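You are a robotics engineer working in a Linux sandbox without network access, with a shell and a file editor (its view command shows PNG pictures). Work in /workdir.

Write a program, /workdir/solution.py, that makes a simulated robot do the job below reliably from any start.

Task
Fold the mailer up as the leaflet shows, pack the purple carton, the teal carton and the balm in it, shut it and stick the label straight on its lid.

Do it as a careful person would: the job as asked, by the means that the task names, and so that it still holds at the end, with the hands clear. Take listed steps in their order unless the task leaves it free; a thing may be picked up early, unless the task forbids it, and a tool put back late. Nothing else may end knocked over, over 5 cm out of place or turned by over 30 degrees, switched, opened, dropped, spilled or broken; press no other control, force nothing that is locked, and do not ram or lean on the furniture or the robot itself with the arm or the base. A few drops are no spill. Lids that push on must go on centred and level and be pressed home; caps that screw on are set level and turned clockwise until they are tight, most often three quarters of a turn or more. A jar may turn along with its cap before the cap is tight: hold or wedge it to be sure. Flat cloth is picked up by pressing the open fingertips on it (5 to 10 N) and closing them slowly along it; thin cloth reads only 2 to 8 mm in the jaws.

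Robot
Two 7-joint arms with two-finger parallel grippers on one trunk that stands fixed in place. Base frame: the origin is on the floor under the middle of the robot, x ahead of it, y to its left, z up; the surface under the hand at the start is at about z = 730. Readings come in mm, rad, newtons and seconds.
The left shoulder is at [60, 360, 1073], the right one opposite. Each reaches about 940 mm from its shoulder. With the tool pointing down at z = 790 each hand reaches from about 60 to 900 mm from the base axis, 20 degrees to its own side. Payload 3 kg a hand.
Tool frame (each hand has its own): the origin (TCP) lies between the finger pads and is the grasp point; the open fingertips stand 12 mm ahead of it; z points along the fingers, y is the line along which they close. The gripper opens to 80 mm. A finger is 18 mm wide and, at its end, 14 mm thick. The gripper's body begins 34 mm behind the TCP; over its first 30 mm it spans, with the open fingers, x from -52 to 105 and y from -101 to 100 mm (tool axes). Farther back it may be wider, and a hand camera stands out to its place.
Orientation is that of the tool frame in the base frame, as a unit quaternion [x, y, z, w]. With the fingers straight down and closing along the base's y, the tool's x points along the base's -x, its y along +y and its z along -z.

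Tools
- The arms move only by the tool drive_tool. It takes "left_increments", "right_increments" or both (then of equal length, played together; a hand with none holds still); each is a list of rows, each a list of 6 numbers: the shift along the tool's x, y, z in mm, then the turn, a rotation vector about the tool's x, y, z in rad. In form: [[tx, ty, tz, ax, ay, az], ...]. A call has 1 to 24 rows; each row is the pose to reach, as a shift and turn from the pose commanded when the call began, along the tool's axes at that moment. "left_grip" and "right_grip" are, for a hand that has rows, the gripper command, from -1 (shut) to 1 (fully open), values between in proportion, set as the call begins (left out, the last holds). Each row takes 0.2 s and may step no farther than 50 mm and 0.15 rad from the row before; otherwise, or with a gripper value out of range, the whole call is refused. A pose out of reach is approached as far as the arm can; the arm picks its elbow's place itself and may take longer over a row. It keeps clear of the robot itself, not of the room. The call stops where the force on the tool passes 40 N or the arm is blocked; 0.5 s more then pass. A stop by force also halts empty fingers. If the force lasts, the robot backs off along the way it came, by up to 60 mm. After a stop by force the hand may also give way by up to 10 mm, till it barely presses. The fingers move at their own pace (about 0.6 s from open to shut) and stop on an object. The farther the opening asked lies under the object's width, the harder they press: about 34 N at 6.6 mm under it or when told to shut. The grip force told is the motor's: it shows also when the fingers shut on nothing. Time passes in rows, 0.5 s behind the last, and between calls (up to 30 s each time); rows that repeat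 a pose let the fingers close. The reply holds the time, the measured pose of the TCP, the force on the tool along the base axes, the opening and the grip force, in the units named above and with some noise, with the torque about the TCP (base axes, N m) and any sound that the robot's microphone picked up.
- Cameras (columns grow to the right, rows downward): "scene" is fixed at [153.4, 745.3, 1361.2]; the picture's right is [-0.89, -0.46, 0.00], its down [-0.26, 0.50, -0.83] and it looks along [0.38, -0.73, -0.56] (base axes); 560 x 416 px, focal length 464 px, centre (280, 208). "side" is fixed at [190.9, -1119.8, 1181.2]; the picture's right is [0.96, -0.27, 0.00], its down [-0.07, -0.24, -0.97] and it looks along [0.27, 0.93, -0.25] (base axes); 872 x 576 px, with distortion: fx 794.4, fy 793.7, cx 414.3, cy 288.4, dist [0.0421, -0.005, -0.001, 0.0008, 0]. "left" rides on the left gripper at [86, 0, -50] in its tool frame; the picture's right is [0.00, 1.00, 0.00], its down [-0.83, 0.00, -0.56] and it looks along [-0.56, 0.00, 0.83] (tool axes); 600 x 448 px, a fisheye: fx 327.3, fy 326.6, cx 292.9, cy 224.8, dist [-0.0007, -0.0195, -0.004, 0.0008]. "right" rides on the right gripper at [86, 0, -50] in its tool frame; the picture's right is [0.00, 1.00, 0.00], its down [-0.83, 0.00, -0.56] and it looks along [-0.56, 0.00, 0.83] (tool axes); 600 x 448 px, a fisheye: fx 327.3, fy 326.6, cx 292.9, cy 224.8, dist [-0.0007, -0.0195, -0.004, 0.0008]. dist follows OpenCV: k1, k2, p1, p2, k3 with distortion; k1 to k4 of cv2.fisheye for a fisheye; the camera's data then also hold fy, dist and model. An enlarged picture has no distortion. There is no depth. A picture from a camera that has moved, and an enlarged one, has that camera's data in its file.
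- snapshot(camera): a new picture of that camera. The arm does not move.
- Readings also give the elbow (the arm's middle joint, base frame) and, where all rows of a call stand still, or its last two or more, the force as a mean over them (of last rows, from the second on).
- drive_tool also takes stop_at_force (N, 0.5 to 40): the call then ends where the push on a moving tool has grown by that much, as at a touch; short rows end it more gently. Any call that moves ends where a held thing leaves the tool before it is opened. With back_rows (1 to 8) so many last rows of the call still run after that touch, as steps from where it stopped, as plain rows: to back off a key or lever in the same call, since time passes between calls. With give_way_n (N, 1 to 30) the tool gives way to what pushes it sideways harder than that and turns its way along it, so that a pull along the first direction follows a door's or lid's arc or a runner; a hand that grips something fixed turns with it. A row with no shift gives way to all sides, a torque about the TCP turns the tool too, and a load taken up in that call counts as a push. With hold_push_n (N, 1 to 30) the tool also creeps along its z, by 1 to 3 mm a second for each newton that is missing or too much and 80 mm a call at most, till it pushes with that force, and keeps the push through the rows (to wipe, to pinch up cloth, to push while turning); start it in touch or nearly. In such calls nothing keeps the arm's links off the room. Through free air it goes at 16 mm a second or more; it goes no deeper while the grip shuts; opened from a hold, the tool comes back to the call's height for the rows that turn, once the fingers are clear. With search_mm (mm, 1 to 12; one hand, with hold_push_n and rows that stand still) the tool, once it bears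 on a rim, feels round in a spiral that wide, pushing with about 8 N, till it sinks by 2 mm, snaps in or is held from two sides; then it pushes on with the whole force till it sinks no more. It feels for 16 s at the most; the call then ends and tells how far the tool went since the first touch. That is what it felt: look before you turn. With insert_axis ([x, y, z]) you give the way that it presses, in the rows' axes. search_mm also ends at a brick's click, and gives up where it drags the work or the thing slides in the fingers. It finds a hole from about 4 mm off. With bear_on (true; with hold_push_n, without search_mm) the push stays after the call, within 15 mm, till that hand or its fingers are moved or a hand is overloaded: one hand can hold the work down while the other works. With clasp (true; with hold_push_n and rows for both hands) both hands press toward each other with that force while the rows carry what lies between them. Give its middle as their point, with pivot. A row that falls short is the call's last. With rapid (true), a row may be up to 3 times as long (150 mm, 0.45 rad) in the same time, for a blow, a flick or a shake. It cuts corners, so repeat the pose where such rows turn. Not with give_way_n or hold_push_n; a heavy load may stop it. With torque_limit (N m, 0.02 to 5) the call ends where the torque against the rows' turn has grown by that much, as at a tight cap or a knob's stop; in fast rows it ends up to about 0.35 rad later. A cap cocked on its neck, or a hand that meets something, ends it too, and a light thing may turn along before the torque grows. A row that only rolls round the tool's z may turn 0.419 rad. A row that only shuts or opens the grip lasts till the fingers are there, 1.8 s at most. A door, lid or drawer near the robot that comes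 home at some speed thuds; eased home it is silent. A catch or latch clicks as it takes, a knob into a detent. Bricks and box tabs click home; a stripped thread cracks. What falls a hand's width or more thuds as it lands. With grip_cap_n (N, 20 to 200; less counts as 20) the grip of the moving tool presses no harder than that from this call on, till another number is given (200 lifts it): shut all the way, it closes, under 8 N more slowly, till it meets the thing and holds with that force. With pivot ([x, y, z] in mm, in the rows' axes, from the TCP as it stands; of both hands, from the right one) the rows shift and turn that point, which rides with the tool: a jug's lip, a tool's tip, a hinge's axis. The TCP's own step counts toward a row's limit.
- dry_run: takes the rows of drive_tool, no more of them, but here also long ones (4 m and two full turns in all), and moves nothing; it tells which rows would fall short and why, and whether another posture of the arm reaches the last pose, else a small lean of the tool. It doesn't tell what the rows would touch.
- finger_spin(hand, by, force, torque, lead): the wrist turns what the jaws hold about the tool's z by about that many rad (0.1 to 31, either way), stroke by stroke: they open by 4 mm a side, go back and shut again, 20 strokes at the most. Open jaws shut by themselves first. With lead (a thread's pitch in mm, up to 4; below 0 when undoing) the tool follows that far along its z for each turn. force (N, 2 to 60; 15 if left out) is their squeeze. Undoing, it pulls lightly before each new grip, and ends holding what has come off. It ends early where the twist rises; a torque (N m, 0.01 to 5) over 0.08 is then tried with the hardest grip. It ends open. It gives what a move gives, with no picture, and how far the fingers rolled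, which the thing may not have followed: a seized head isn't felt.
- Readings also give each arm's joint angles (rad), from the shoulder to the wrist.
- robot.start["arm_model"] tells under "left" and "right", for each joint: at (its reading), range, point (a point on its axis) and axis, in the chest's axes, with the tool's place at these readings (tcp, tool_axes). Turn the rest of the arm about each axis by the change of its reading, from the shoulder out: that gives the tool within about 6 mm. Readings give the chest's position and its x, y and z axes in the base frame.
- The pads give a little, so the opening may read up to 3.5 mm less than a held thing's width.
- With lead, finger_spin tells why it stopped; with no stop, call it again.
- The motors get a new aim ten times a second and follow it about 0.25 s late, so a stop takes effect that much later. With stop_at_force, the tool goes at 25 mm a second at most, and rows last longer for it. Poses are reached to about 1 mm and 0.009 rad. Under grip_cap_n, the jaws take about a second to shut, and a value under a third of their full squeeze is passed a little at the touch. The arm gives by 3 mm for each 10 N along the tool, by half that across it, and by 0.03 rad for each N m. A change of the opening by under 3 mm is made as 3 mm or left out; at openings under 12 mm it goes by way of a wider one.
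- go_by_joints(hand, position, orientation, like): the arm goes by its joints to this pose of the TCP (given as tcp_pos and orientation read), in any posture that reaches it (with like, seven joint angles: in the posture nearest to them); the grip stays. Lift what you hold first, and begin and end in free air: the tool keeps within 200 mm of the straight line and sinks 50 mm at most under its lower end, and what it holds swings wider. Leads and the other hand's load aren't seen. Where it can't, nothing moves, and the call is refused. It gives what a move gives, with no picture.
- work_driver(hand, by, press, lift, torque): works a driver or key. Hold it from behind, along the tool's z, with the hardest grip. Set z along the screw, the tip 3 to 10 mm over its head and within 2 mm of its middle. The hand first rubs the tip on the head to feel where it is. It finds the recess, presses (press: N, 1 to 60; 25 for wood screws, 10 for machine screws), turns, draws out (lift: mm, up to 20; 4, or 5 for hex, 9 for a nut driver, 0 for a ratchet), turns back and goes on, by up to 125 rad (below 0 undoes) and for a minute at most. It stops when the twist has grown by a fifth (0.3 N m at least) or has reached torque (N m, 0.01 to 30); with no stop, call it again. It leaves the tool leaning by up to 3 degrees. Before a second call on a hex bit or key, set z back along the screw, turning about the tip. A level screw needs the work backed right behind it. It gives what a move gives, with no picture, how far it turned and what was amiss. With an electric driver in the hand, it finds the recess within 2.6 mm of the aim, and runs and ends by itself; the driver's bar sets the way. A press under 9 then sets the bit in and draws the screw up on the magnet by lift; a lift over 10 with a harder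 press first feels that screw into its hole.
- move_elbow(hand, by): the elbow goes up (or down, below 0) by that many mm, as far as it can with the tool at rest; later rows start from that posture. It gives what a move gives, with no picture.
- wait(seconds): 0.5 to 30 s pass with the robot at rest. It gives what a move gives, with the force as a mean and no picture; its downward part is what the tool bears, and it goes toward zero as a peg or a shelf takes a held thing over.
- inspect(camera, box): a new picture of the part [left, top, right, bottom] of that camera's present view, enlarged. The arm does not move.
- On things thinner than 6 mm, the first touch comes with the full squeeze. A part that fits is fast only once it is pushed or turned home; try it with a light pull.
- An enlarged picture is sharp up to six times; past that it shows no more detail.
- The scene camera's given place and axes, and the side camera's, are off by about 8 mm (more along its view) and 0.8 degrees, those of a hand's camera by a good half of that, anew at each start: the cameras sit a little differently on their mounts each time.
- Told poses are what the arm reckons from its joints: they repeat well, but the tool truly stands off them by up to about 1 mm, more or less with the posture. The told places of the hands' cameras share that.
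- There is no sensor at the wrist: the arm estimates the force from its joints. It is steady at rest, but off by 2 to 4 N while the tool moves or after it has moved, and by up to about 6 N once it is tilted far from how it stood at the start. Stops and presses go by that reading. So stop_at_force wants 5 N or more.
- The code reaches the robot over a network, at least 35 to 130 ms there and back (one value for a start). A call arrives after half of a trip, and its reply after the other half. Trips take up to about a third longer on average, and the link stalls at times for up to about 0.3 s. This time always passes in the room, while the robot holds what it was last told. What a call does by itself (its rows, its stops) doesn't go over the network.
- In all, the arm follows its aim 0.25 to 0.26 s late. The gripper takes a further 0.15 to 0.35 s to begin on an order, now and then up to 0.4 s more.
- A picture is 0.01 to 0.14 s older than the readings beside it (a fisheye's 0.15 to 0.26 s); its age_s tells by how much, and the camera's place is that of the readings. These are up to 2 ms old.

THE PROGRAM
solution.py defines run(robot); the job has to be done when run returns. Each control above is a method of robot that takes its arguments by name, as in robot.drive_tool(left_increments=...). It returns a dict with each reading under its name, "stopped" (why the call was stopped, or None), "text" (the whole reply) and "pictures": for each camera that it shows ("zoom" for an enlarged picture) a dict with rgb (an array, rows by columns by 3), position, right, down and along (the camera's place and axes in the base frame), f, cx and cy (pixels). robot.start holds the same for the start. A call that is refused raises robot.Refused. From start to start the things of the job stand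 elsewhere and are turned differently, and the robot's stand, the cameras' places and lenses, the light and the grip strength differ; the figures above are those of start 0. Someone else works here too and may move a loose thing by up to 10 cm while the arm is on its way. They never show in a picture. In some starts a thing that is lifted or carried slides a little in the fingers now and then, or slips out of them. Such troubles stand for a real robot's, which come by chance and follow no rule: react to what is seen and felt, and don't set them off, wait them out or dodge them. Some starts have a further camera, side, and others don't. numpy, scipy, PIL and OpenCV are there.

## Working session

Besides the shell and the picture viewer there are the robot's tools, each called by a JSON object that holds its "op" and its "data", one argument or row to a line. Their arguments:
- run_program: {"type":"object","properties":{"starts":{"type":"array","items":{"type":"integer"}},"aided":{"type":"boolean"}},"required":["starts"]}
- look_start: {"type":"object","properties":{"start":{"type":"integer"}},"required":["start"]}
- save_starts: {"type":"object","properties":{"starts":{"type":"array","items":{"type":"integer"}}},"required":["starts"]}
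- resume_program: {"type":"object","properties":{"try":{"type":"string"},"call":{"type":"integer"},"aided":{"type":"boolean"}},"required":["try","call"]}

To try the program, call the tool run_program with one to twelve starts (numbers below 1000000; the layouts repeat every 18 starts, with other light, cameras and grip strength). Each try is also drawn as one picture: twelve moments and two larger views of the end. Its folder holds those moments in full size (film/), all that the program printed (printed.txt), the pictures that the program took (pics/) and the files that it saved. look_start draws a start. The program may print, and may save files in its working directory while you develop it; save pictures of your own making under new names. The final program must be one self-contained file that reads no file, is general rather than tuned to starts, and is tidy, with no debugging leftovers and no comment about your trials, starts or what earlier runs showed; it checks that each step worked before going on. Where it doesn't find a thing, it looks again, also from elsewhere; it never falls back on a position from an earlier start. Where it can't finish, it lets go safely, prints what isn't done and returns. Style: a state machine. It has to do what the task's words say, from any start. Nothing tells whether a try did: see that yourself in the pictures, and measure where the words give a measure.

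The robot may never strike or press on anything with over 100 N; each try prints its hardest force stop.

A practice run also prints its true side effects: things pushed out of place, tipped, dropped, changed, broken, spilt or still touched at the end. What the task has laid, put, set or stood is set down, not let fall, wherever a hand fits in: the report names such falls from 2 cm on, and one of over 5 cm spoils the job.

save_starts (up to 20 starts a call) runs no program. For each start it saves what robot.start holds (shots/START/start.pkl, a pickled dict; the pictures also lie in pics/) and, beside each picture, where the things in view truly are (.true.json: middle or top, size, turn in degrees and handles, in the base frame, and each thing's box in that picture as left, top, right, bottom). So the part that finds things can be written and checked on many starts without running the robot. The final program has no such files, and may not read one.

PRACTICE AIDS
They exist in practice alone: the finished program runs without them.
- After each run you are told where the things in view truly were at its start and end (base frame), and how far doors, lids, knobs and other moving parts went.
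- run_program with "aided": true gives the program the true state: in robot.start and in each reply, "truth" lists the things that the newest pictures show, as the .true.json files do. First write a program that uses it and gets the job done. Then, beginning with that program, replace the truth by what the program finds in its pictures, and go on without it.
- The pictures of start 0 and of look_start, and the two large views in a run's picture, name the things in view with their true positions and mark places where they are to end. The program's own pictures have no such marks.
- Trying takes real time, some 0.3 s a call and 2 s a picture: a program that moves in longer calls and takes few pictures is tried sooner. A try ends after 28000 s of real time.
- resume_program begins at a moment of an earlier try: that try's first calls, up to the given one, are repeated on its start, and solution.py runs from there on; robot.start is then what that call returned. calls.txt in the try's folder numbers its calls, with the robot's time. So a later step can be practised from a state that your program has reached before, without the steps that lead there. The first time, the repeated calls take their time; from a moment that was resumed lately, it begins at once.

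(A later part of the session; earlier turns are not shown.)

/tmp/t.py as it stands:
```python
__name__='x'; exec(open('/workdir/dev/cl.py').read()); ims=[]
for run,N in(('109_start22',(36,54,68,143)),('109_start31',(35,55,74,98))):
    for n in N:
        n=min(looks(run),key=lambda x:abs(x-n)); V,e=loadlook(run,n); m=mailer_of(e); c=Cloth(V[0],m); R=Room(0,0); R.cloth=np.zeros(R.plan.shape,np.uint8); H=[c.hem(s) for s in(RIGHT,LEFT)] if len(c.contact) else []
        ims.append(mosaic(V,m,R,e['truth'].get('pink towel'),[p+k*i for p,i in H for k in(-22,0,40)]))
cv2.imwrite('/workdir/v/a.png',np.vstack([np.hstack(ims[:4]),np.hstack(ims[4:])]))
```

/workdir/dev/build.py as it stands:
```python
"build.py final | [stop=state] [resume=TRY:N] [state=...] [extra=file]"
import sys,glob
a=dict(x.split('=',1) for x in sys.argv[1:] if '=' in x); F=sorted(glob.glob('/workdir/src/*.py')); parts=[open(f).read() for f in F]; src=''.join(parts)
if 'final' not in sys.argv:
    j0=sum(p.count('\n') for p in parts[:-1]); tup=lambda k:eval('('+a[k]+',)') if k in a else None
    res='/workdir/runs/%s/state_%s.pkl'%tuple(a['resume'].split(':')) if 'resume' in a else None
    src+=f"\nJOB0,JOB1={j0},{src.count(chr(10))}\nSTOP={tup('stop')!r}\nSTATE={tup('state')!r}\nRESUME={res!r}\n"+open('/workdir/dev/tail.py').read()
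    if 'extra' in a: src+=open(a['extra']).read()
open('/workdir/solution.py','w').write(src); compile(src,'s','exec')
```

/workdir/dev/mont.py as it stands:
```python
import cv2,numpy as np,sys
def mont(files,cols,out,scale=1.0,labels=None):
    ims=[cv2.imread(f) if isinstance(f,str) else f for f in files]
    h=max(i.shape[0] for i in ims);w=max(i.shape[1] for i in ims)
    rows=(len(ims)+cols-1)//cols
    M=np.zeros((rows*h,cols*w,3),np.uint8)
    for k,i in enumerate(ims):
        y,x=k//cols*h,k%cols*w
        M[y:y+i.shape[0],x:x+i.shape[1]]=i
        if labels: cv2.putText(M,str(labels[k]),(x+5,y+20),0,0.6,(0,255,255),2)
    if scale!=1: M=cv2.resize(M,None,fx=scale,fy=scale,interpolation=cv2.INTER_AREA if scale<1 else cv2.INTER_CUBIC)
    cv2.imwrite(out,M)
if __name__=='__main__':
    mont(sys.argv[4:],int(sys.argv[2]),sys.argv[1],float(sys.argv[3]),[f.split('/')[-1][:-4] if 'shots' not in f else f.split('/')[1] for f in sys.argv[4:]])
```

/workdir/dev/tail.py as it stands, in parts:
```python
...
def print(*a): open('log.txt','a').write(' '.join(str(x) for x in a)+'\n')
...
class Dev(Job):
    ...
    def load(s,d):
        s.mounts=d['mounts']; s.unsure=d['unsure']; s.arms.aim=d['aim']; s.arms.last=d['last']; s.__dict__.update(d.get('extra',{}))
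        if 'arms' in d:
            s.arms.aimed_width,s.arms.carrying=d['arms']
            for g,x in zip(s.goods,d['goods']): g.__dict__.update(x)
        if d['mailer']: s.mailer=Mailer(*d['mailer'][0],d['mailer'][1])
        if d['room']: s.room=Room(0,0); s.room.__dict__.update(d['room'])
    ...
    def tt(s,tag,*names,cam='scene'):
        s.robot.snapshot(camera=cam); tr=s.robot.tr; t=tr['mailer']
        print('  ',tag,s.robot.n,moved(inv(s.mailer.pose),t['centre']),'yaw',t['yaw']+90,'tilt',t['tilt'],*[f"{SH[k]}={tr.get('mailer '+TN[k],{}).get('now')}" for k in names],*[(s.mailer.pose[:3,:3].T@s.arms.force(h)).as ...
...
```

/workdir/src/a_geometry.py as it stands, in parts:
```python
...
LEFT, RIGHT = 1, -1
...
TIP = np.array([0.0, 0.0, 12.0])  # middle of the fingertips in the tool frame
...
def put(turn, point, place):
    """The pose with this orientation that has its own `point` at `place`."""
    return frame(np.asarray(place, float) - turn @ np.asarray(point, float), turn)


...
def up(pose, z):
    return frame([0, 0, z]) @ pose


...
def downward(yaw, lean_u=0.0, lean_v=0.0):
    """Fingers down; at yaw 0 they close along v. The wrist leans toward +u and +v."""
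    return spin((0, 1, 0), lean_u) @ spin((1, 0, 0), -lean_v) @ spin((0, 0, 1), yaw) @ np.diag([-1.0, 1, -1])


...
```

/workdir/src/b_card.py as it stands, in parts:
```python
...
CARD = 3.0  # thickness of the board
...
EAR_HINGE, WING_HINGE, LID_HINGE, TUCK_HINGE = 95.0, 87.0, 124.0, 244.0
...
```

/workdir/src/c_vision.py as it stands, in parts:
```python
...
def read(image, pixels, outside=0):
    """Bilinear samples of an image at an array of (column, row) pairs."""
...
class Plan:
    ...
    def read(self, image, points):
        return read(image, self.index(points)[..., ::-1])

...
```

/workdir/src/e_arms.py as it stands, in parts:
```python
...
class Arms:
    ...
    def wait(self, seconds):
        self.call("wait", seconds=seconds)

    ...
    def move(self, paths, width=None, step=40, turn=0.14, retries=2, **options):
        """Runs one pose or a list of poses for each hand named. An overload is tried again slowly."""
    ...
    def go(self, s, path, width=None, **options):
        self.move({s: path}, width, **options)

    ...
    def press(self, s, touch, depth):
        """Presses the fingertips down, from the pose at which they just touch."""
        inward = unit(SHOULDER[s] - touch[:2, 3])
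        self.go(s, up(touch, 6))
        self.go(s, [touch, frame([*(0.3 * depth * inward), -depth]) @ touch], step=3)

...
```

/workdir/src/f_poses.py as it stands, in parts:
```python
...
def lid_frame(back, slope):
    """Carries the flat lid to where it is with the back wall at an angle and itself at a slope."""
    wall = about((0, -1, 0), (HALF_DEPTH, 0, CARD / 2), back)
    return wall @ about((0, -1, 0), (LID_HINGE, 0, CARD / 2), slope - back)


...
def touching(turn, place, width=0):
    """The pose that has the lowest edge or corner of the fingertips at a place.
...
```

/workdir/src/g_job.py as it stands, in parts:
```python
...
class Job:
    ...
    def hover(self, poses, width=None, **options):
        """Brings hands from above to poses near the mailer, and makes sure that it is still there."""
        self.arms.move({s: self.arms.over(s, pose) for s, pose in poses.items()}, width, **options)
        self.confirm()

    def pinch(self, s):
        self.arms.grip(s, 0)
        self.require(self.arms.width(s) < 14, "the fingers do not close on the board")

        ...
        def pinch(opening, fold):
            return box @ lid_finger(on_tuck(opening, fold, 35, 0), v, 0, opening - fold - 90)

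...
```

View /workdir/v/a.png

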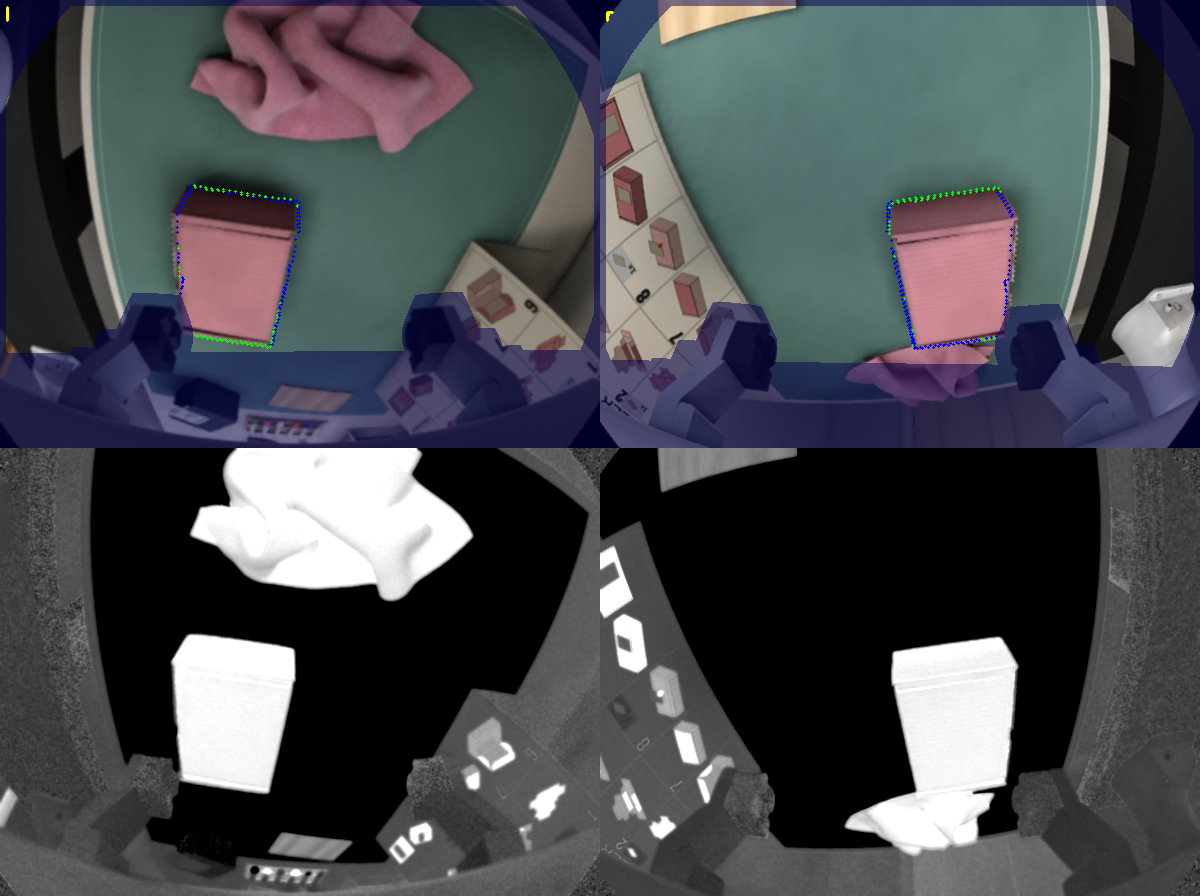

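```bash
cd /workdir && cat src/d_room.py; cat src/f_poses.py; grep -h "carry_lid 41[79]" runs/1{19,20,22}*/moves.txt | awk '{print $4,$5,$6,$7,$8,$9,$10}' | grep -v "F\[-\?[0-3] -\?[0-3] -\?[0-3]\]" | sed 's/ \+/ /g' | paste - - - - - - | cut -c1-220 | head -50
```

```text
# ---------------------------------------------------------------------------- finding work space

SHELF = 185.0  # what overhangs the table must end before the robot's own shelf
NEAREST = 345.0  # a hand that points down comes no closer to the robot
CLOTH_AREA = 100.0 ** 2  # the least that a cloth covers
FOLDS = 25.0  # mean height of a crumpled cloth
BLANK = [panel.outline for panel in PANELS.values()]

# For each part of the job: the table that the mailer needs, where fingertips reach down to the table
# beside it, what the hands sweep at a low height, and where the arms reach it best.
SPACE = {
    "front": (BLANK, [], [rectangle(-130, 190, -170, 190)], (470, 135)),
    "lid": (BLANK, [rectangle(183, 213, 141, 168), rectangle(183, 213, -168, -141)],
            [rectangle(95, 300, -190, 190), rectangle(180, 220, -268, 268)], (470, 125)),
    "sides": ([rectangle(-63, 63, -232, 232), rectangle(-63, 252, -92, 92)], [],
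              [rectangle(-105, 105, -248, 248), rectangle(100, 190, -180, 180)], (478, 125)),
    "shutting": ([rectangle(-65, 240, -100, 100), rectangle(240, 290, 0, 80)], [],
                 [rectangle(-195, 240, -130, 100), rectangle(60, 235, -230, -100)], (460, 115)),
}


def grown(mask, cells):
    change = cv2.dilate if cells > 0 else cv2.erode
    return change(mask.astype(np.uint8), np.ones((2 * abs(cells) + 1,) * 2, np.uint8))


def opened(mask, cells):
    return cv2.morphologyEx(mask.astype(np.uint8), cv2.MORPH_OPEN, np.ones((cells, cells), np.uint8))


class Cloth:
    """A cloth of the board's colour beside the flat blank: its middle, and where it meets the blank's rim."""

    def __init__(self, view, blank):
        self.plan, self.blank = Plan(150, 900, -150, 750, 3), blank
        self.patch = self.largest_patch(view, TABLE + CARD)
        shade = self.plan.from_above([view], TABLE + FOLDS, lambda _: view.tone[..., 0])
        folds = np.hypot(*np.gradient(shade)) * grown(self.largest_patch(view, TABLE + FOLDS), -2)
        self.middle = np.tensordot(folds, self.plan.points) / (folds.sum() + 1e-9)
        rim, outward = (np.vstack([getattr(panel, part) for panel in PANELS.values()]) for part in ("rim", "outward"))
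        beyond = [moved(blank.pose, at_height(rim + distance * outward, 0))[:, :2] for distance in (0, 7, 14)]
        touched = self.plan.read(self.patch, beyond[1:]).min(0) > 0.5
        self.contact, self.outward = beyond[0][touched], (beyond[1] - beyond[0])[touched]

    def largest_patch(self, view, z):
        pink = self.plan.from_above([view], z, lambda _: (view.chroma > PINK) * (1 - view.silhouette(self.blank)))
        _, labels, stats, _ = cv2.connectedComponentsWithStats(opened(pink > 0.5, 3))
        largest = labels == 1 + np.argmax([*stats[1:, cv2.CC_STAT_AREA], CLOTH_AREA / self.plan.cell ** 2])
        return grown(grown(largest, 4), -4).astype(np.float32)

    def hem(self, side):
        """The nearest point of the hem on one side of the contact with room for the fingers, and the way inward."""
        plan, contact = self.plan, self.contact.mean(0)
        border = self.patch > grown(self.patch, -1)
        inward = np.dstack(np.gradient(cv2.GaussianBlur(self.patch, (0, 0), 2)))[border]
        inward /= np.linalg.norm(inward, axis=1, keepdims=True) + 1e-9
        points, gap = plan.points[border], plan.gap(plan.under(self.blank))
        room = np.min([plan.read(gap, points + depth * inward) for depth in (-22, 0, 20, 40)], 0)
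        across = (points - contact) @ ((self.middle - contact)[::-1] * (-side, side))
        best = np.argmin(np.linalg.norm(points - contact, axis=1) + 1000 * ((room < 13) | (across < 0)))
        return points[best], inward[best]

    def peeling(self, side):
        """Poses that pinch the hem beside the contact and peel it up along the rim."""
        point, inward = self.hem(side)
        nearest = np.argsort(np.linalg.norm(self.contact - point, axis=1))[:3]
        along = heading(bearing(self.outward[nearest].sum(0)) + 90)
        along *= np.sign(along @ inward)
        places = [[*point + 7 * inward + distance * along, TABLE + z]
                  for distance, z in ((0, 0), (0, 10), (8, 26), (25, 38), (60, 48), (130, 55))]
        return [put(downward(bearing(inward) % 180 - 90), TIP, [max(x, NEAREST), y, z]) for x, y, z in places]


class Room:
    """A map of what stands around the mailer."""

    def __init__(self, edge, label):
        self.edge, self.label = edge, label
        self.plan = Plan(60, 1100, -450, 750, 5)
        self.mat, self.lain, self.pink = np.zeros((3, *self.plan.shape), bool)
        self.cloth = self.things = self.tall_things = None

    def update(self, views, mailer):
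        """Free is where the mat has been seen, where the mailer has lain, and before the table's edge."""
        plan, x = self.plan, self.plan.points[..., 0]
        green, seen = plan.tally(views, TABLE, lambda view: view.chroma < GREEN)
        pink, _ = plan.tally(views, TABLE, lambda view: view.chroma > 2 * PINK)
        self.mat |= green >= np.clip(seen - 1, 1, 2)
        covered = grown(plan.under(mailer), 1) > 0
        self.lain |= covered
        self.pink = np.where(seen > 0, (pink > 0.6 * seen) & ~covered, self.pink)
        taken = opened(~self.mat & ~self.lain & (x > self.edge + 25), 4)
        self.cloth = np.zeros(plan.shape, np.uint8)
        for contour in cv2.findContours(opened(taken * self.pink, 5), cv2.RETR_EXTERNAL, cv2.CHAIN_APPROX_SIMPLE)[0]:
            if cv2.contourArea(contour) * plan.cell ** 2 > CLOTH_AREA:
                cv2.fillConvexPoly(self.cloth, cv2.convexHull(contour), 1)
        feeder = plan.paint([moved(on_table(*self.label), at_height(FEEDER, 0))])
        self.things = self.nearness(taken | self.cloth | feeder | (x < SHELF))
        self.tall_things = self.nearness(feeder | grown(self.cloth, -4))

    def forget_under(self, cloth):
        """What a cloth covers now is no longer free."""
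        bare = cloth.plan.read(cloth.patch, self.plan.points) < 0.5
        self.mat, self.lain = self.mat & bare, self.lain & bare

    def distance(self, point):
        return np.linalg.norm(self.plan.points - point[:2], axis=2)

    def nearness(self, taken):
        return np.exp(-self.plan.gap(taken) / 8) + np.minimum(self.plan.gap(1 - taken), 50) / 5

    def crowding(self, shape, yaw):
        """For each place of a shape, how much it comes near or into other things."""
        return self.plan.sweep(self.things, self.plan.stamp(shape, yaw), outside=10)

    def cheapest(self, cost, yaw):
        return np.array([*self.plan.points[np.unravel_index(cost.argmin(), cost.shape)], yaw])

    def best_place(self, part, x_range=(0, np.inf)):
        """A place, square to the robot, with room for a part of the job and near to where the arms work best."""
        table, tips, hands, wish = SPACE[part]
        x, y = np.moveaxis(self.plan.points, 2, 0)
        cost = self.crowding(table, 0) + self.plan.sweep(self.tall_things, self.plan.stamp(hands, 0))
        cost += 4 * sum(self.crowding([tip], 0) for tip in tips)
        cost += ((x - wish[0]) / 8) ** 2 + ((y - wish[1]) / 22) ** 2
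        cost[(x < x_range[0]) | (x > x_range[1])] = np.inf
        return self.cheapest(cost, 0.0)

    def cloth_near(self, blank):
        return (self.cloth * (self.plan.gap(self.plan.under(blank)) < 30)).any()

    def way_out(self, blank, contact):
        """A place for the blank that is clear of the points at which something touches it."""
        yaw = blank.place[2]
        touched = np.min([self.distance(point) for point in contact], 0) < 45
        covered = self.plan.sweep(self.nearness(touched.astype(np.uint8)), self.plan.stamp(BLANK, yaw))
        cost = self.crowding(BLANK, yaw) + 0.3 * covered + 0.3 * self.distance(blank.place)
        cost[self.plan.points[..., 0] < self.edge + 100] = np.inf
        return self.cheapest(cost, yaw)

    def route(self, start, goal):
        """Places that take the flat blank to a goal: first into the clear, then turning bit by bit."""
        turn = wrap(goal[2] - start[2])
        steps = math.ceil(abs(turn) / 9)
        places = [np.array([*start[:2], goal[2] - turn])]
        for k in range(steps if steps > 1 else 0):
            yaw = goal[2] - turn * (1 - k / steps)
            here = places[-1]
            swung = here[:2] + 50 * (heading(here[2]) - heading(yaw))
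            cost = self.crowding(BLANK, yaw) + 0.5 * self.distance(swung) + 0.3 * self.distance(goal)
            places.append(self.cheapest(cost, yaw))
        return places + [goal]


# ---------------------------------------------------------------- poses in the mailer's frame

LID_AXIS = np.array([63.0, 64.0])  # (u, z) of the lid's crease once the box stands
LID_TOP, LID_DEPTH = 64.0, TUCK_HINGE - LID_HINGE
GRASP_DEPTH = 11.0  # how far the fingertips reach down the sides of the goods
LABEL_BERTH = (0.0, -19.0)
BESIDE_LID = put(downward(105), TIP, [120, -210, 215])


def wall_frame(end, angle):
    """Carries what is planned on an upright front or back wall to that wall at an angle."""
    return about((0, end, 0), (end * HALF_DEPTH, 0, CARD / 2), 90 - angle)


def front_pinch(s, v, angle, lean=0.0, z=36.0):
    return wall_frame(FRONT, angle) @ put(downward(-90 * s, 0, s * lean), TIP, [-HALF_DEPTH, v, z])


def lid_frame(back, slope):
    """Carries the flat lid to where it is with the back wall at an angle and itself at a slope."""
    wall = about((0, -1, 0), (HALF_DEPTH, 0, CARD / 2), back)
    return wall @ about((0, -1, 0), (LID_HINGE, 0, CARD / 2), slope - back)


def side_point(outer, fold, distance):
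    """(|v|, z) on the outside of the inner side wall, with the double crease folded by `fold`."""
    return ((HALF_WIDTH, CARD / 2) + 62.6 * heading(outer) + 7 * heading(outer + fold / 2)
            + distance * heading(outer + fold) + CARD / 2 * heading(outer + fold - 90))


def lid_way(opening):
    """(u, z) direction of the lid, opened by this angle."""
    return np.array([-cos(opening), sin(opening)])


def on_lid(opening, back_from_tuck):
    """(u, z) on the outside of the lid."""
    return LID_AXIS + (LID_DEPTH - back_from_tuck) * lid_way(opening) + CARD / 2 * lid_way(opening + 90)


def on_tuck(opening, fold, distance, outside=CARD / 2):
    """(u, z) on the tuck flap."""
    crease = LID_AXIS + LID_DEPTH * lid_way(opening)
    return crease + distance * lid_way(opening - fold) + outside * lid_way(opening - fold + 90)


def lid_finger(point, v, offset, lean=0.0):
    """The left hand, closing along u, with the tip of a finger `offset` from its middle at (u, z)."""
    return put(downward(-90, lean), [0, offset, 12], [point[0], v, point[1]])


def label_pinch(place, slant):
    """Fingers that lean back from a label's end. They turn and shift to the left by `slant` degrees and mm."""
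    return put(downward(-90, -45) @ spin((0, 1, 0), -slant), TIP, np.add(place, (0, slant, 0)))


def touching(turn, place, width=0):
    """The pose that has the lowest edge or corner of the fingertips at a place.

    Both fingers pressed flat on the board would chatter, so a hand that presses it leans on one of them.
    """
    corners = np.array([(x, y * (width / 2 + FINGER), 12) for x in (-9, 9) for y in (-1, 1)])
    heights = corners @ turn[2]
    return put(turn, corners[heights < heights.min() + 0.1].mean(0), place)


def overlap_with_box(pose):
    """How far the body of a hand, low on the right of the open box, reaches over its wall or its lid's wing."""
    outlines = rectangle(-31, 31, -102, 102), rectangle(-52, 105, -22, 22)
    u, v, _ = moved(pose, at_height(np.vstack([along_outline(outline, 10)[0] for outline in outlines]), 0)).T
    over = v + np.where(u < HALF_DEPTH, HALF_WIDTH, WING_HINGE) + CARD
    return over[(u > -HALF_DEPTH) & (u < 3 * HALF_DEPTH)].max(initial=0)


def sweep_of(crease, low, high, step=10):
    return [{crease: float(angle)} for angle in np.arange(low, high + 1, step)]


def back_shapes():
    """What the back wall and the lid may look like: the lid is level or droops."""
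    return [{"back": a, "lid": -droop - a} for a in range(0, 91, 9) for droop in (0, 10, 18) if 4 * droop <= a]


def side_shapes(s):
    """What a side wall may look like: flat, leaning, half rolled or locked."""
    shapes = [(outer, 0, 0) for outer in range(0, 81, 10)]
    shapes += [(outer, fold / 2, fold / 2) for outer in (50, 65, 80) for fold in (30, 60, 90, 120)] + [(90, 85, 95)]
    return [dict(zip((("outer", s), ("top", s), ("inner", s)), shape)) for shape in shapes]

417 R[31 -41 6] F[-6 2 16]	419 L[138 88 79] F[6 1 -5]	417 R[-19 -42 5] F[0 1 16]	419 L[98 88 80] F[6 1 4]	419 L[65 88 59] F[5 3 22]	417 R[33 -42 5] F[1 0 16]
419 L[140 88 80] F[13 5 0]	417 R[-18 -42 14] F[-1 -3 4]	417 R[-19 -42 5] F[-1 -1 16]	419 L[110 89 83] F[7 5 2]	419 L[64 88 59] F[7 3 20]	417 R[33 -42 5] F[-1 0 16]
419 L[136 87 79] F[4 0 -7]	417 R[-19 -42 5] F[-1 0 12]	419 L[101 88 81] F[7 2 1]	419 L[64 87 59] F[6 3 21]	417 R[33 -42 6] F[-2 -4 16]	419 L[136 88 79] F[7 3 -8]
417 R[-18 -42 5] F[-2 -3 16]	419 L[101 88 81] F[9 2 3]	419 L[63 88 60] F[7 2 20]	417 R[34 -43 6] F[-3 -2 15]	419 L[137 88 80] F[8 1 -4]	417 R[-18 -42 5] F[1 -2 12]
419 L[102 88 80] F[7 1 3]	419 L[64 88 59] F[5 1 22]	417 R[33 -42 6] F[-3 -3 14]	419 L[137 88 79] F[6 5 -10]	417 R[-19 -42 6] F[0 0 14]	419 L[100 88 80] F[7 2 -1]
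419 L[64 88 59] F[9 2 18]	417 R[34 -42 6] F[-3 -2 16]	419 L[137 89 78] F[3 3 -7]	417 R[-18 -43 5] F[3 -1 12]	419 L[102 89 80] F[4 3 2]	419 L[64 88 59] F[3 5 21]
417 R[32 -42 6] F[-5 -3 14]	419 L[137 88 79] F[3 1 -8]	417 R[-19 -42 6] F[-2 -2 12]	419 L[101 88 81] F[5 1 0]	419 L[64 88 59] F[6 2 20]	417 R[30 -41 6] F[-1 2 16]
419 L[138 88 80] F[7 4 -1]	417 R[-19 -42 5] F[4 2 14]	419 L[101 88 83] F[5 3 5]	419 L[64 87 59] F[6 2 17]	417 R[33 -42 5] F[1 0 17]	419 L[137 87 79] F[1 4 -8]
417 R[-18 -42 5] F[1 -1 15]	419 L[101 88 81] F[5 2 0]	419 L[63 88 59] F[4 5 20]	417 R[31 -41 6] F[-2 1 17]	419 L[140 88 81] F[10 5 2]	417 R[-18 -42 6] F[1 -1 12]
419 L[105 88 83] F[5 5 3]	419 L[64 88 59] F[4 4 21]	417 R[33 -42 6] F[2 0 16]	419 L[138 88 79] F[4 3 -5]	417 R[-18 -42 6] F[4 0 13]	419 L[101 88 81] F[7 4 2]
419 L[64 87 59] F[3 3 21]	417 R[32 -42 5] F[-2 -2 16]	419 L[137 88 79] F[6 0 -7]	417 R[-18 -42 5] F[1 -1 15]	419 L[101 88 82] F[7 2 3]	419 L[63 88 59] F[6 4 20]
417 R[32 -41 7] F[-3 1 16]	419 L[137 88 78] F[4 2 -4]	417 R[-18 -42 6] F[-1 1 14]	419 L[101 88 81] F[4 2 0]	419 L[64 87 59] F[4 3 14]	417 R[31 -41 6] F[-3 -1 16]
419 L[137 88 78] F[8 2 -4]	417 R[-18 -42 5] F[-1 -3 18]	419 L[101 88 81] F[6 3 0]	419 L[63 88 59] F[5 3 19]	417 R[31 -41 7] F[-1 1 15]	419 L[138 89 79] F[9 4 -1]
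417 R[-18 -42 6] F[-1 -3 16]	419 L[101 88 83] F[6 4 5]	419 L[64 88 60] F[4 5 22]	417 R[33 -41 6] F[-2 -2 15]	419 L[138 88 80] F[7 2 -3]	417 R[-18 -42 6] F[1 -3 15]
419 L[101 88 81] F[7 2 1]	419 L[64 88 59] F[6 1 19]	417 R[31 -41 6] F[0 2 18]	419 R[31 -41 8] F[-3 -1 27]	419 L[153 88 69] F[7 3 -8]	419 L[137 87 79] F[7 1 -4]
417 R[-18 -42 5] F[-1 -2 19]	419 L[102 87 83] F[6 0 3]	419 L[64 87 59] F[6 2 17]	417 R[34 -42 6] F[3 0 12]	419 L[139 88 80] F[11 3 0]	417 R[-19 -42 5] F[0 -2 13]
419 L[119 88 87] F[17 4 9]	417 R[-19 -42 5] F[2 -2 14]	419 L[111 89 84] F[13 8 6]	419 L[80 89 71] F[2 2 5]	419 R[-23 -41 5] F[-11 -3 18]	419 L[77 88 70] F[3 2 4]
417 R[-19 -42 5] F[4 -1 13]	419 L[92 88 78] F[17 9 6]	419 L[79 87 74] F[2 2 4]	419 R[-23 -42 4] F[-10 -5 20]	419 L[77 86 74] F[2 2 4]	417 R[-18 -42 4] F[1 -1 11]
419 L[99 88 80] F[14 6 6]	419 L[78 86 74] F[5 3 3]	419 R[-24 -42 3] F[-12 -5 16]	419 L[77 85 74] F[3 2 5]	417 R[-19 -42 2] F[2 0 7]	419 L[88 88 79] F[14 8 18]
419 L[76 86 74] F[3 1 4]	419 R[-23 -43 1] F[-11 -2 13]	419 L[75 86 73] F[2 3 4]	417 R[-20 -43 0] F[2 -2 4]	419 L[85 88 75] F[13 3 10]	419 L[72 86 66] F[1 1 5]
419 R[-22 -43 1] F[-4 -3 5]	419 L[72 84 66] F[0 2 8]	417 R[33 -42 5] F[-2 1 16]	419 L[136 88 79] F[6 1 -6]	417 R[-18 -42 5] F[-2 -2 14]	419 L[102 88 81] F[8 2 4]
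419 L[63 87 59] F[6 3 21]					
```

```bash
cd /workdir && for r in runs/1{19,20,22}*; do echo -n "${r:5} "; grep -h "carry_lid 419" $r/moves.txt | head -1 | awk '{printf "%s %s %s ", $8,$9,$10}'; grep -A3 "] fold_back" $r/log.txt | grep see | head -2 | cut -d' ' -f6- | tr '\n' '|'; echo; done | cut -c1-200; cat src/b_card.py
```

```text
119_start163 [452.1 61.2 0.2] s0.94 d0.4 err[-0.9 -0.8 0.2] TILT2 B=20 L=-26|[450.5 60.7 0.3] s0.94 d0.4 err[-0.5 -0.3 0.3] B=72 L=-88|
119_start164 [470.3 142.6 0.0] s0.99 d0.4 err[-0.7 -0.4 0.0] B=21 L=-28|[468.5 141.1 0.3] s0.99 d0.4 err[-0.5 0.1 0.3] B=73 L=-89|
119_start166 [462.4 164.7 -0.2] s0.91 d0.3 err[-0.6 -1.3 -0.2] TILT3 B=15 L=-20 lfe=-2/-12|[461.9 161.5 0.5] s0.95 d0.3 err[-0.1 -1.5 0.5] B=72 L=-90|
119_start169 [469.1 156.5 0.4] s0.98 d0.3 err[0.1 0.5 0.4] TILT1 B=18 L=-24|[468.0 155.4 0.8] s0.99 d0.3 err[0.0 0.4 -0.2] B=72 L=-89|
119_start173 [448.2 127.4 0.6] s0.99 d0.3 err[-0.8 0.4 -0.4] B=21 L=-28|[446.6 126.1 1.0] s0.98 d0.4 err[-0.4 0.1 -0.0] B=72 L=-90|
119_start175 
119_start176 [464.9 231.1 0.2] s0.97 d0.4 err[0.9 0.1 0.2] B=21 L=-28 rfe=0/-12|[462.8 229.7 0.4] s0.98 d0.4 err[0.8 -0.3 0.4] B=72 L=-90|
119_start179 [467.5 180.2 0.7] s0.96 d0.4 err[-1.5 1.2 -0.3] B=19 L=-25|[465.1 179.2 1.3] s0.96 d0.3 err[-0.9 0.2 0.3] B=72 L=-89|
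120_start165 F[6 1 -5] [469.4 54.8 0.2] s0.99 d0.3 err[-0.6 -0.2 0.2] B=23 L=-29|[468.3 53.9 0.7] s0.99 d0.3 err[-0.7 -0.1 -0.3] B=72 L=-89|
120_start167 F[13 5 0] [453.2 93.1 -0.2] s0.86 d0.4 err[-0.8 0.1 -0.2] TILT7 B=4 L=-5|[451.9 91.4 0.0] s0.98 d0.3 err[-1.1 -0.6 0.0] B=71 L=-89|
120_start168 F[4 0 -7] [429.2 138.3 0.2] s0.99 d0.4 err[-0.8 0.3 0.2] TILT1 B=21 L=-28|[427.7 137.4 0.5] s0.96 d0.4 err[-1.3 -0.6 -0.5] B=72 L=-89|
120_start171 F[7 3 -8] [463.8 187.2 0.1] s0.97 d0.4 err[-0.2 -0.8 0.1] TILT1 B=21 L=-28|[462.3 185.4 0.7] s0.95 d0.4 err[-0.7 -0.6 -0.3] B=73 L=-89|
120_start172 F[8 1 -4] [473.7 232.3 0.2] s0.95 d0.4 err[-2.3 0.3 0.2] TILT1 B=19 L=-25|[472.4 231.2 0.5] s0.96 d0.4 err[-1.6 0.2 -0.5] B=72 L=-89|
120_start175 F[6 5 -10] [458.9 203.3 -0.7] s0.97 d0.3 err[-0.1 0.3 0.3] TILT2 B=20 L=-27|[457.9 201.5 -0.3] s0.97 d0.4 err[0.9 0.5 -0.3] B=72 L=-89|
120_start191 F[3 3 -7] [447.1 134.1 0.9] s0.94 d0.4 err[-0.9 0.1 -0.1] TILT1 B=21 L=-28|[444.9 133.9 1.6] s0.96 d0.4 err[-1.1 -0.1 -0.4] B=72 L=-89|
120_start193 F[3 1 -8] [479.2 207.9 0.0] s0.96 d0.4 err[0.2 -0.1 0.0] TILT1 B=21 L=-28|[477.8 207.4 0.4] s0.96 d0.4 err[-0.2 0.4 0.4] B=72 L=-89|
122_start216 F[7 4 -1] [470.1 141.0 0.3] s0.99 d0.4 B=21 L=-28|[467.4 139.1 0.7] s0.99 d0.4 B=72 L=-89|
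122_start217 F[1 4 -8] [452.6 50.2 -0.0] s0.96 d0.4 B=20 L=-26|[451.2 49.2 0.5] s0.98 d0.4 B=72 L=-89|
122_start218 F[10 5 2] [467.7 144.1 -0.5] s0.95 d0.3 B=14 L=-19|[466.6 143.0 -0.2] s0.98 d0.4 B=72 L=-90|
122_start220 F[4 3 -5] [458.1 193.4 -0.2] s0.98 d0.3 B=21 L=-28|[456.4 191.2 0.3] s0.97 d0.3 B=72 L=-88|
122_start221 F[6 0 -7] [453.4 92.5 -0.7] s0.99 d0.4 B=21 L=-28|[451.0 91.1 -0.2] s0.99 d0.4 B=72 L=-89|
122_start223 F[4 2 -4] [462.9 162.8 0.7] s0.97 d0.4 B=20 L=-26|[461.9 161.2 1.2] s0.97 d0.4 B=72 L=-89|
122_start224 F[8 2 -4] [447.8 151.4 0.1] s0.98 d0.4 B=21 L=-28|[445.9 151.1 0.5] s0.99 d0.4 B=72 L=-89|
122_start228 F[9 4 -1] [466.9 168.4 -0.2] s0.98 d0.3 B=20 L=-26|[465.6 168.1 0.0] s0.99 d0.3 B=72 L=-89|
122_start230 F[7 2 -3] [464.9 228.6 0.3] s0.98 d0.3 B=19 L=-25|[464.0 227.9 0.5] s0.98 d0.3 B=72 L=-89|
122_start231 F[3 2 -3] [467.1 89.8 -0.8] s0.97 d0.3 B=21 L=-28|[466.1 87.8 -0.4] s0.97 d0.3 B=72 L=-89|
122_start232 F[11 3 0] [469.0 81.3 -0.7] s0.89 d0.3|
122_start233 F[6 1 -6] [468.7 186.7 0.5] s0.94 d0.4 B=21 L=-28|[467.8 185.8 1.3] s0.97 d0.4 B=72 L=-89|

# ------------------------------------------------------------------------- the mailer's model

CARD = 3.0  # thickness of the board
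HALF_DEPTH, HALF_WIDTH = 61.5, 98.4  # the base's hinges
EAR_HINGE, WING_HINGE, LID_HINGE, TUCK_HINGE = 95.0, 87.0, 124.0, 244.0
FRONT, BACK = -1, 1
WALL = {FRONT: "front", BACK: "back"}


class Panel:
    """A stiff piece of the blank, drawn flat, with the crease that joins it to its parent."""

    def __init__(self, parent, hinge, axis, outline):
        self.parent, self.outline = parent, outline
        self.hinge, self.axis = np.array([*hinge, CARD / 2]), np.array([*axis, 0.0])
        self.rim, self.outward = along_outline(outline, 7)
        self.face = inside_outline(outline, 16, 3)


def cut_panels():
    notch = [(-124, 11), (-116.5, 7.5), (-113.5, 0), (-116.5, -7.5), (-124, -11)]
    tuck_side = [(244, 82.5), (278, 82), (287, 80), (294, 74.5), (298.5, 67.5), (300.5, 59)]
    ear = [(64, 95), (122, 95), (119.5, 126.5), (106.5, 151.3), (67.5, 151.3), (64, 148)]
    wing = [(126, 87), (131, 101), (142, 115), (158, 129), (177.5, 140), (219, 140), (236.5, 87)]
    inner = [(59, 168), (56.5, 227.5), (42.5, 227.5), (41.5, 230), (22.5, 230), (21.5, 227.5)]
    panels = {
        "base": Panel(None, (0, 0), (0, 0), rectangle(-HALF_DEPTH, HALF_DEPTH, -HALF_WIDTH, HALF_WIDTH)),
        "front": Panel("base", (-HALF_DEPTH, 0), (0, 1), rectangle(-124, -HALF_DEPTH, -95, 95) + notch),
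        "back": Panel("base", (HALF_DEPTH, 0), (0, -1), rectangle(HALF_DEPTH, LID_HINGE, -95, 95)),
        "lid": Panel("back", (LID_HINGE, 0), (0, -1), rectangle(LID_HINGE, TUCK_HINGE, -87, 87)),
        "tuck": Panel("lid", (TUCK_HINGE, 0), (0, -1), tuck_side + [(u, -v) for u, v in tuck_side[::-1]]),
    }
    for s in (LEFT, RIGHT):
        def flap(parent, hinge, outline):
            return Panel(parent, (0, s * hinge), (s, 0), [(u, s * v) for u, v in outline])

        for end in (FRONT, BACK):
            panels["ear", s, end] = flap(WALL[end], EAR_HINGE, [(end * u, v) for u, v in ear])
        panels["wing", s] = flap("lid", WING_HINGE, wing)
        panels["outer", s] = flap("base", HALF_WIDTH, rectangle(-63, 63, HALF_WIDTH, 161))
        panels["top", s] = flap(("outer", s), 161, rectangle(-60, 60, 161, 168))
        panels["inner", s] = flap(("top", s), 168, inner + [(-u, v) for u, v in inner[::-1]])
    return panels


PANELS = cut_panels()


def lineage(name):
    """A panel and those it hangs on, without the base."""
    return [] if name == "base" else [name] + lineage(PANELS[name].parent)


class Mailer:
    """Where the mailer lies and how far each crease is folded."""

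    def __init__(self, x, y, yaw, angles=None):
        self.place = np.array([x, y, yaw], float)
        self.angles = {name: 0.0 for name in PANELS if name != "base"} | (angles or {})

    def copy(self, place=None, angles=None):
        return Mailer(*(self.place if place is None else place), self.angles | (angles or {}))

    @property
    def pose(self):
        return on_table(*self.place)

    def frames(self):
        frames = {"base": self.pose}
        for name, panel in PANELS.items():
            if panel.parent:
                frames[name] = frames[panel.parent] @ about(panel.axis, panel.hinge, self.angles[name])
        return frames
```

```bash
cd /workdir && cat > /tmp/exp.py <<'E'
def _exp(self):
    arms, box = self.arms, self.mailer.pose
    hold = box @ touching(downward(0, -6, 3.5), [25, 11, CARD], 80)
    def wing(wall, lid_slope=0.0):
        return box @ lid_frame(wall, lid_slope) @ put(downward(0, 24), TIP, [LID_HINGE + 52, WING_HINGE, 19])
    self.hover({LEFT: up(wing(0, 0), 80), RIGHT: up(hold, 100)}, {LEFT: 40, RIGHT: 80})
    arms.move({LEFT: wing(0, 0), RIGHT: up(hold, 10)}, step=15)
    self.pinch(LEFT)
    arms.press(RIGHT, hold, 9)
    for a in (0,4,8,12,16,24,32,40,50,60,70):
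        arms.go(LEFT, wing(a), step=5); arms.wait(.5)
        self.tt(a,'back','lid',('wing',1),cam='side' if 'side' in self.robot.r.start['pictures'] else 'scene')
        if a in (0,16,40): self.robot.inspect(camera='scene',box=[130,130,370,310])
Dev.exp=_exp
E
python dev/build.py resume=122_start232:85 state="'exp'" extra=/tmp/exp.py
```

```text
(no output)
```

{"op": "resume_program", "data": {
  "try": "122_start232",
  "call": 85,
  "aided": true
}}

```text
start 232: the program ran to its end; ended at 164 s after 46 calls; force stops 0; side effects: swap box is still touched; swap box left dust is still touched; picture: runs/123_start232/film.png
truly, at the start (base frame, mm): mailer middle [541.0, 50.0, 731.0], turned -76.0 degrees; purple carton middle [751.0, -235.0, 749.0], turned 143.0 degrees; mailer inside top [545.0, 51.0, 733.0], turned -76.0 degrees; teal carton middle [787.0, -191.0, 749.0], turned 141.0 degrees; balm middle [822.0, -147.0, 747.0], turned 138.0 degrees; label middle [527.0, -254.0, 805.0], turned -77.0 degrees; mailer left back ear middle [600.0, 191.0, 731.0], turned to 0.0 degrees (shut 90.0, open 0.0); mailer left outer wall middle [509.0, 176.0, 731.0], turned to 0.0 degrees (shut 90.0, open 0.0); mailer left wall top middle [500.0, 209.0, 731.0], turned to 0.0 degrees (shut 90.0, open 0.0); mailer left inner wall middle [492.0, 242.0, 731.0], turned to 0.0 degrees (shut 90.0, open 0.0); mailer left lid wing middle [693.0, 203.0, 731.0], turned to 0.0 degrees (shut 90.0, open 0.0); mailer back wall middle [632.0, 73.0, 731.0], turned to -0.0 degrees (shut 90.0, open 0.0); label feeder middle [565.0, -246.0, 767.0], turned -77.0 degrees; mailer left front ear middle [422.0, 145.0, 731.0], turned to -0.0 degrees (shut 90.0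, open 0.0); swatch stick middle [674.0, -418.0, 748.0], turned 89.0 degrees; mailer lid middle [720.0, 96.0, 731.0], turned to -0.0 degrees (shut 90.0, open 0.0)
truly, at the end (base frame, mm): mailer middle [468.0, 80.0, 731.0], turned -89.0 degrees; purple carton middle [751.0, -235.0, 749.0], turned 143.0 degrees; mailer inside top [472.0, 81.0, 733.0], turned -89.0 degrees; teal carton middle [787.0, -191.0, 749.0], turned 141.0 degrees; balm middle [822.0, -147.0, 747.0], turned 138.0 degrees; label middle [527.0, -254.0, 805.0], turned -77.0 degrees; mailer left lid wing middle [628.0, 170.0, 811.0], turned to 90.3 degrees (shut 90.0, open 0.0); mailer back wall middle [556.0, 82.0, 749.0], turned to 33.3 degrees (shut 90.0, open 0.0); mailer right outer wall middle [469.0, -49.0, 732.0], turned to 0.2 degrees (shut 90.0, open 0.0); mailer lid middle [637.0, 83.0, 789.0], turned to -11.1 degrees (shut 90.0, open 0.0); mailer right back ear middle [556.0, -41.0, 748.0], turned to 0.3 degrees (shut 90.0, open 0.0); mailer left back ear middle [553.0, 204.0, 748.0], turned to 0.1 degrees (shut 90.0, open 0.0); mailer front wall middle [399.0, 80.0, 762.0], turned to 76.3 degrees (shut 90.0, open 0.0); mailer right wall top middle [470.0, -84.0, 732.0], turned to 0.1 degrees (shut 90.0, open 0.0); mailer right front ear middle [397.0, -43.0, 760.0], turned to -7.7 degrees (shut 90.0, open 0.0); mailer tuck flap middle [718.0, 84.0, 822.0], turned to 0.0 degrees (shut 90.0, open 0.0)
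truly, parts that move: mailer left back ear turns from 90 (shut) to 0 (open) degrees: 0 at the start, 0 to 0.1 on the way, 0.1 at the end; mailer left outer wall turns from 90 (shut) to 0 (open) degrees: 0 at the start, 0 to 0.8 on the way, 0 at the end; mailer left wall top turns from 90 (shut) to 0 (open) degrees: 0 at the start, 0 to 0.1 on the way, 0.1 at the end; mailer left inner wall turns from 90 (shut) to 0 (open) degrees: 0 at the start, 0 to 0 on the way, -0 at the end; mailer left lid wing turns from 90 (shut) to 0 (open) degrees: 0 at the start, 0 to 171 on the way, 90.3 at the end; mailer back wall turns from 90 (shut) to 0 (open) degrees: -0 at the start, -0 to 33.3 on the way, 33.3 at the end; mailer left front ear turns from 90 (shut) to 0 (open) degrees: -0 at the start, -7.7 to -0 on the way, -7.7 at the end; mailer lid turns from 90 (shut) to 0 (open) degrees: -0 at the start, -14 to -0 on the way, -11.1 at the end
```

```bash
cd /workdir && cat runs/123_start232/log.txt | cut -c1-200; python - <<'E'
exec(open('/workdir/dev/t.py').read())
F=sorted(glob.glob('runs/123_start232/pics/*zoom*.png')); print(F)
S=sorted(glob.glob('runs/123_start232/pics/*side*.png')); print(len(S))
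mont([cv2.resize(cv2.imread(f),(600,450)) for f in F]+[cv2.resize(cv2.imread(f)[200:500,250:650],(600,450)) for f in S[1::4][:3]],3,'v/a.png',1,list('abcdef'))
E
```

```text
[85 125s/136] exp
   0 96 [0.3 -0.1 1.0] yaw 0.0 tilt 0 B=0.0 L=0.0 lw=90.1 [1 0 1] [ 0 -2 14] 19.5
   4 100 [0.3 -0.1 1.0] yaw 0.0 tilt 0 B=3.1 L=-2.7 lw=90.1 [ 1  1 -2] [-1 -1 14] 19.6
   8 103 [0.3 -0.1 1.0] yaw 0.0 tilt 0 B=6.1 L=-4.8 lw=89.7 [ 1  0 -3] [-1 -2 15] 19.9
   12 106 [0.3 -0.1 1.0] yaw 0.0 tilt 0 B=8.5 L=-6.3 lw=90.0 [ 0  1 -5] [-1 -2 14] 19.9
   16 109 [0.3 -0.1 1.0] yaw 0.0 tilt 0 B=11.7 L=-9.1 lw=90.0 [ 0  1 -7] [ 0 -1 14] 20.4
   24 113 [0.3 -0.1 2.0] yaw 0.0 tilt 0 B=16.5 L=-12.1 lw=90.0 [ 0  0 -8] [ 0 -1 14] 20.1
   32 116 [0.3 -0.1 2.0] yaw 0.0 tilt 0 B=20.9 L=-13.4 lw=90.0 [-1  0 -9] [ 0 -1 13] 20.0
   40 119 [0.3 -0.1 1.0] yaw 0.0 tilt 0 B=24.6 L=-14.0 lw=90.1 [ 0  0 -8] [ 0 -1 13] 20.5
   50 123 [0.3 -0.1 1.0] yaw 0.0 tilt 0 B=27.6 L=-12.8 lw=90.2 [ 4  1 -8] [-1 -1 13] 19.9
   60 126 [-0.7 -0.1 1.0] yaw 1.0 tilt 0 B=30.8 L=-12.6 lw=90.3 [ 5  3 -5] [-1 -1 13] 19.9
   70 129 [-1.7 -1.2 1.0] yaw 1.0 tilt 0 B=33.3 L=-11.1 lw=90.3 [ 7  4 -1] [-3 -2 14] 20.0
   towel [] []
END [131 163s/215]
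['runs/123_start232/pics/119_zoom.png', 'runs/123_start232/pics/132_zoom.png', 'runs/123_start232/pics/142_zoom.png']
1
```

View /workdir/v/a.png

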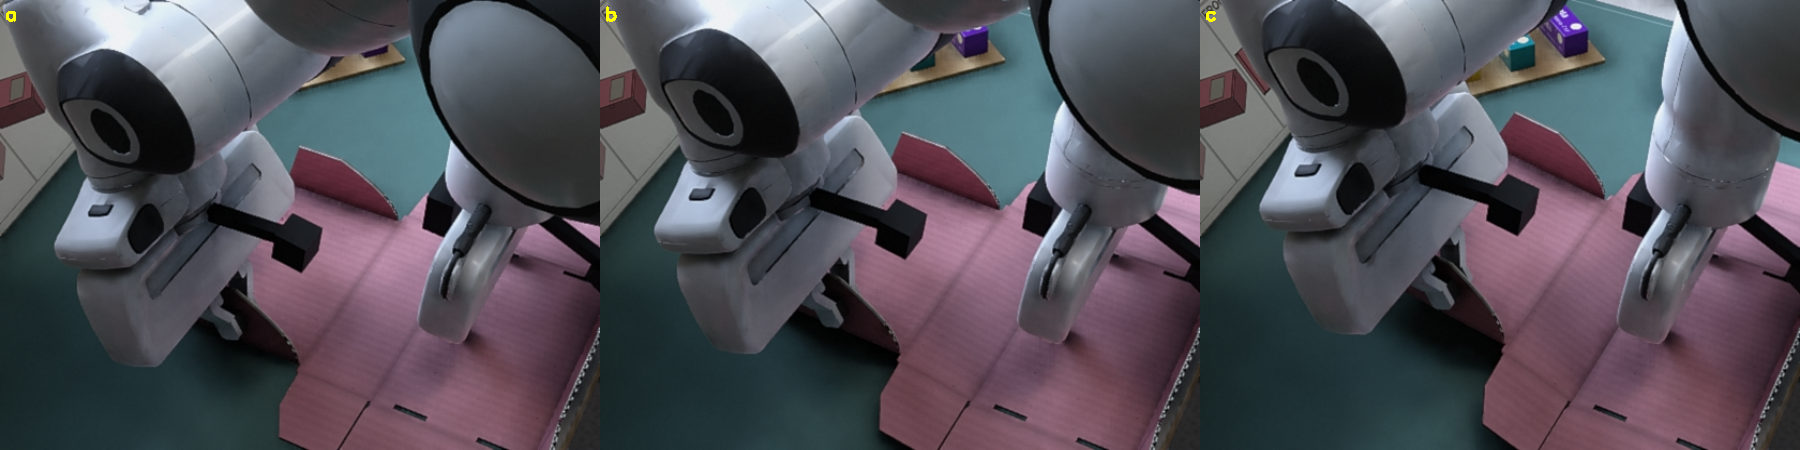

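```bash
cd /workdir && grep -H " tilt .*\] [0-9.]*$" runs/*/log.txt | awk -F'[/ ]' '{print $2,int($NF)}' | awk '$2>5' | sort | uniq -c | awk '{print $2,$3}' | tr '\n' ';' | cut -c1-1500; echo; grep -n "grip_cap_n" src/*.py | cut -c1-170; python - <<'E'
import pickle,glob
for r in sorted(glob.glob('/workdir/runs/12[02]*')):
    o=[]
    for f in glob.glob(r+'/state_*.pkl'):
        try: d=pickle.load(open(f,'rb'))
        except Exception as e: continue
        for h in('left','right'):
            g=d['last'][h+'_gripper_force']
            if g>3: o.append((d['state'] and d['state'][0][:6],h[0],g,d['last'][h+'_gripper_width']))
    print(r[-12:],sorted(o)[-2:])
E
```

```text
081_start10 20;081_start10 21;082_start10 20;082_start10 21;098_start11 13;098_start11 14;098_start13 25;098_start13 26;098_start4 24;098_start4 25;123_start232 19;123_start232 20;

src/g_job.py:347:        self.hover({LEFT: watch, RIGHT: up(box @ pinch, 70)}, {RIGHT: 44}, grip_cap_n=200)
src/g_job.py:507:            self.hover({helper: up(hold, 70), s: up(start, 80)}, {helper: 44, s: 0}, grip_cap_n=200)
src/g_job.py:552:        arms.go(s, [wall(24)] * 2, grip_cap_n=20)
src/g_job.py:559:        arms.go(s, wall(18), step=5, grip_cap_n=200)
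src/g_job.py:571:                arms.go(RIGHT, arms.over(RIGHT, up(self.grasp(good), 100), TABLE + 170), 42, grip_cap_n=20)
src/g_job.py:636:        self.hover({RIGHT: drawn_back(hold, 80), LEFT: other}, {RIGHT: 30, LEFT: width}, grip_cap_n=200)
src/g_job.py:770:        arms.grip(LEFT, 0, grip_cap_n=20)
120_start165 [('lay_in', 'r', 17.6, 25.0), ('lay_la', 'l', 37.1, 0.4)]
120_start167 [('lay_in', 'r', 17.5, 26.0), ('lay_in', 'r', 17.7, 26.0)]
120_start168 [('lay_in', 'r', 19.2, 25.8), ('lay_la', 'l', 40.0, 0.2)]
120_start171 [('lay_in', 'r', 20.2, 26.0), ('lay_la', 'l', 41.9, 0.4)]
120_start172 [('lay_in', 'r', 18.5, 26.0), ('lay_la', 'l', 38.3, 0.3)]
120_start175 [('lay_in', 'r', 17.7, 25.2), ('lay_la', 'l', 44.7, 0.2)]
120_start191 [('lay_in', 'r', 20.1, 25.7), ('lay_la', 'l', 41.5, 0.3)]
120_start193 [('lay_in', 'r', 20.7, 24.8), ('lay_la', 'l', 35.9, 0.3)]
122_start216 [('lay_in', 'r', 18.5, 24.8), ('lay_la', 'l', 28.0, 0.3)]
122_start217 [('lay_in', 'r', 17.7, 25.8), ('lay_in', 'r', 18.2, 25.2)]
122_start218 [('lay_in', 'r', 17.4, 26.0), ('lay_la', 'l', 23.1, 0.3)]
122_start220 [('lay_in', 'r', 19.8, 25.9), ('lay_la', 'l', 41.4, 0.3)]
122_start221 [('lay_in', 'r', 20.0, 25.7), ('lay_la', 'l', 34.9, 0.3)]
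122_start223 [('lay_in', 'r', 17.6, 25.0), ('lay_la', 'l', 26.8, 0.2)]
122_start224 [('lay_in', 'r', 19.9, 24.8), ('lay_la', 'l', 41.6, 0.2)]
122_start228 [('lay_in', 'r', 20.9, 24.8), ('lay_la', 'l', 35.1, 0.3)]
122_start230 [('lay_in', 'r', 18.2, 25.9), ('lay_la', 'l', 30.9, 0.3)]
122_start231 [('lay_in', 'r', 16.4, 25.9), ('lay_la', 'l', 27.2, 0.4)]
122_start232 []
122_start233 [('lay_in', 'r', 19.8, 25.8), ('lay_la', 'l', 42.5, 0.2)]
```

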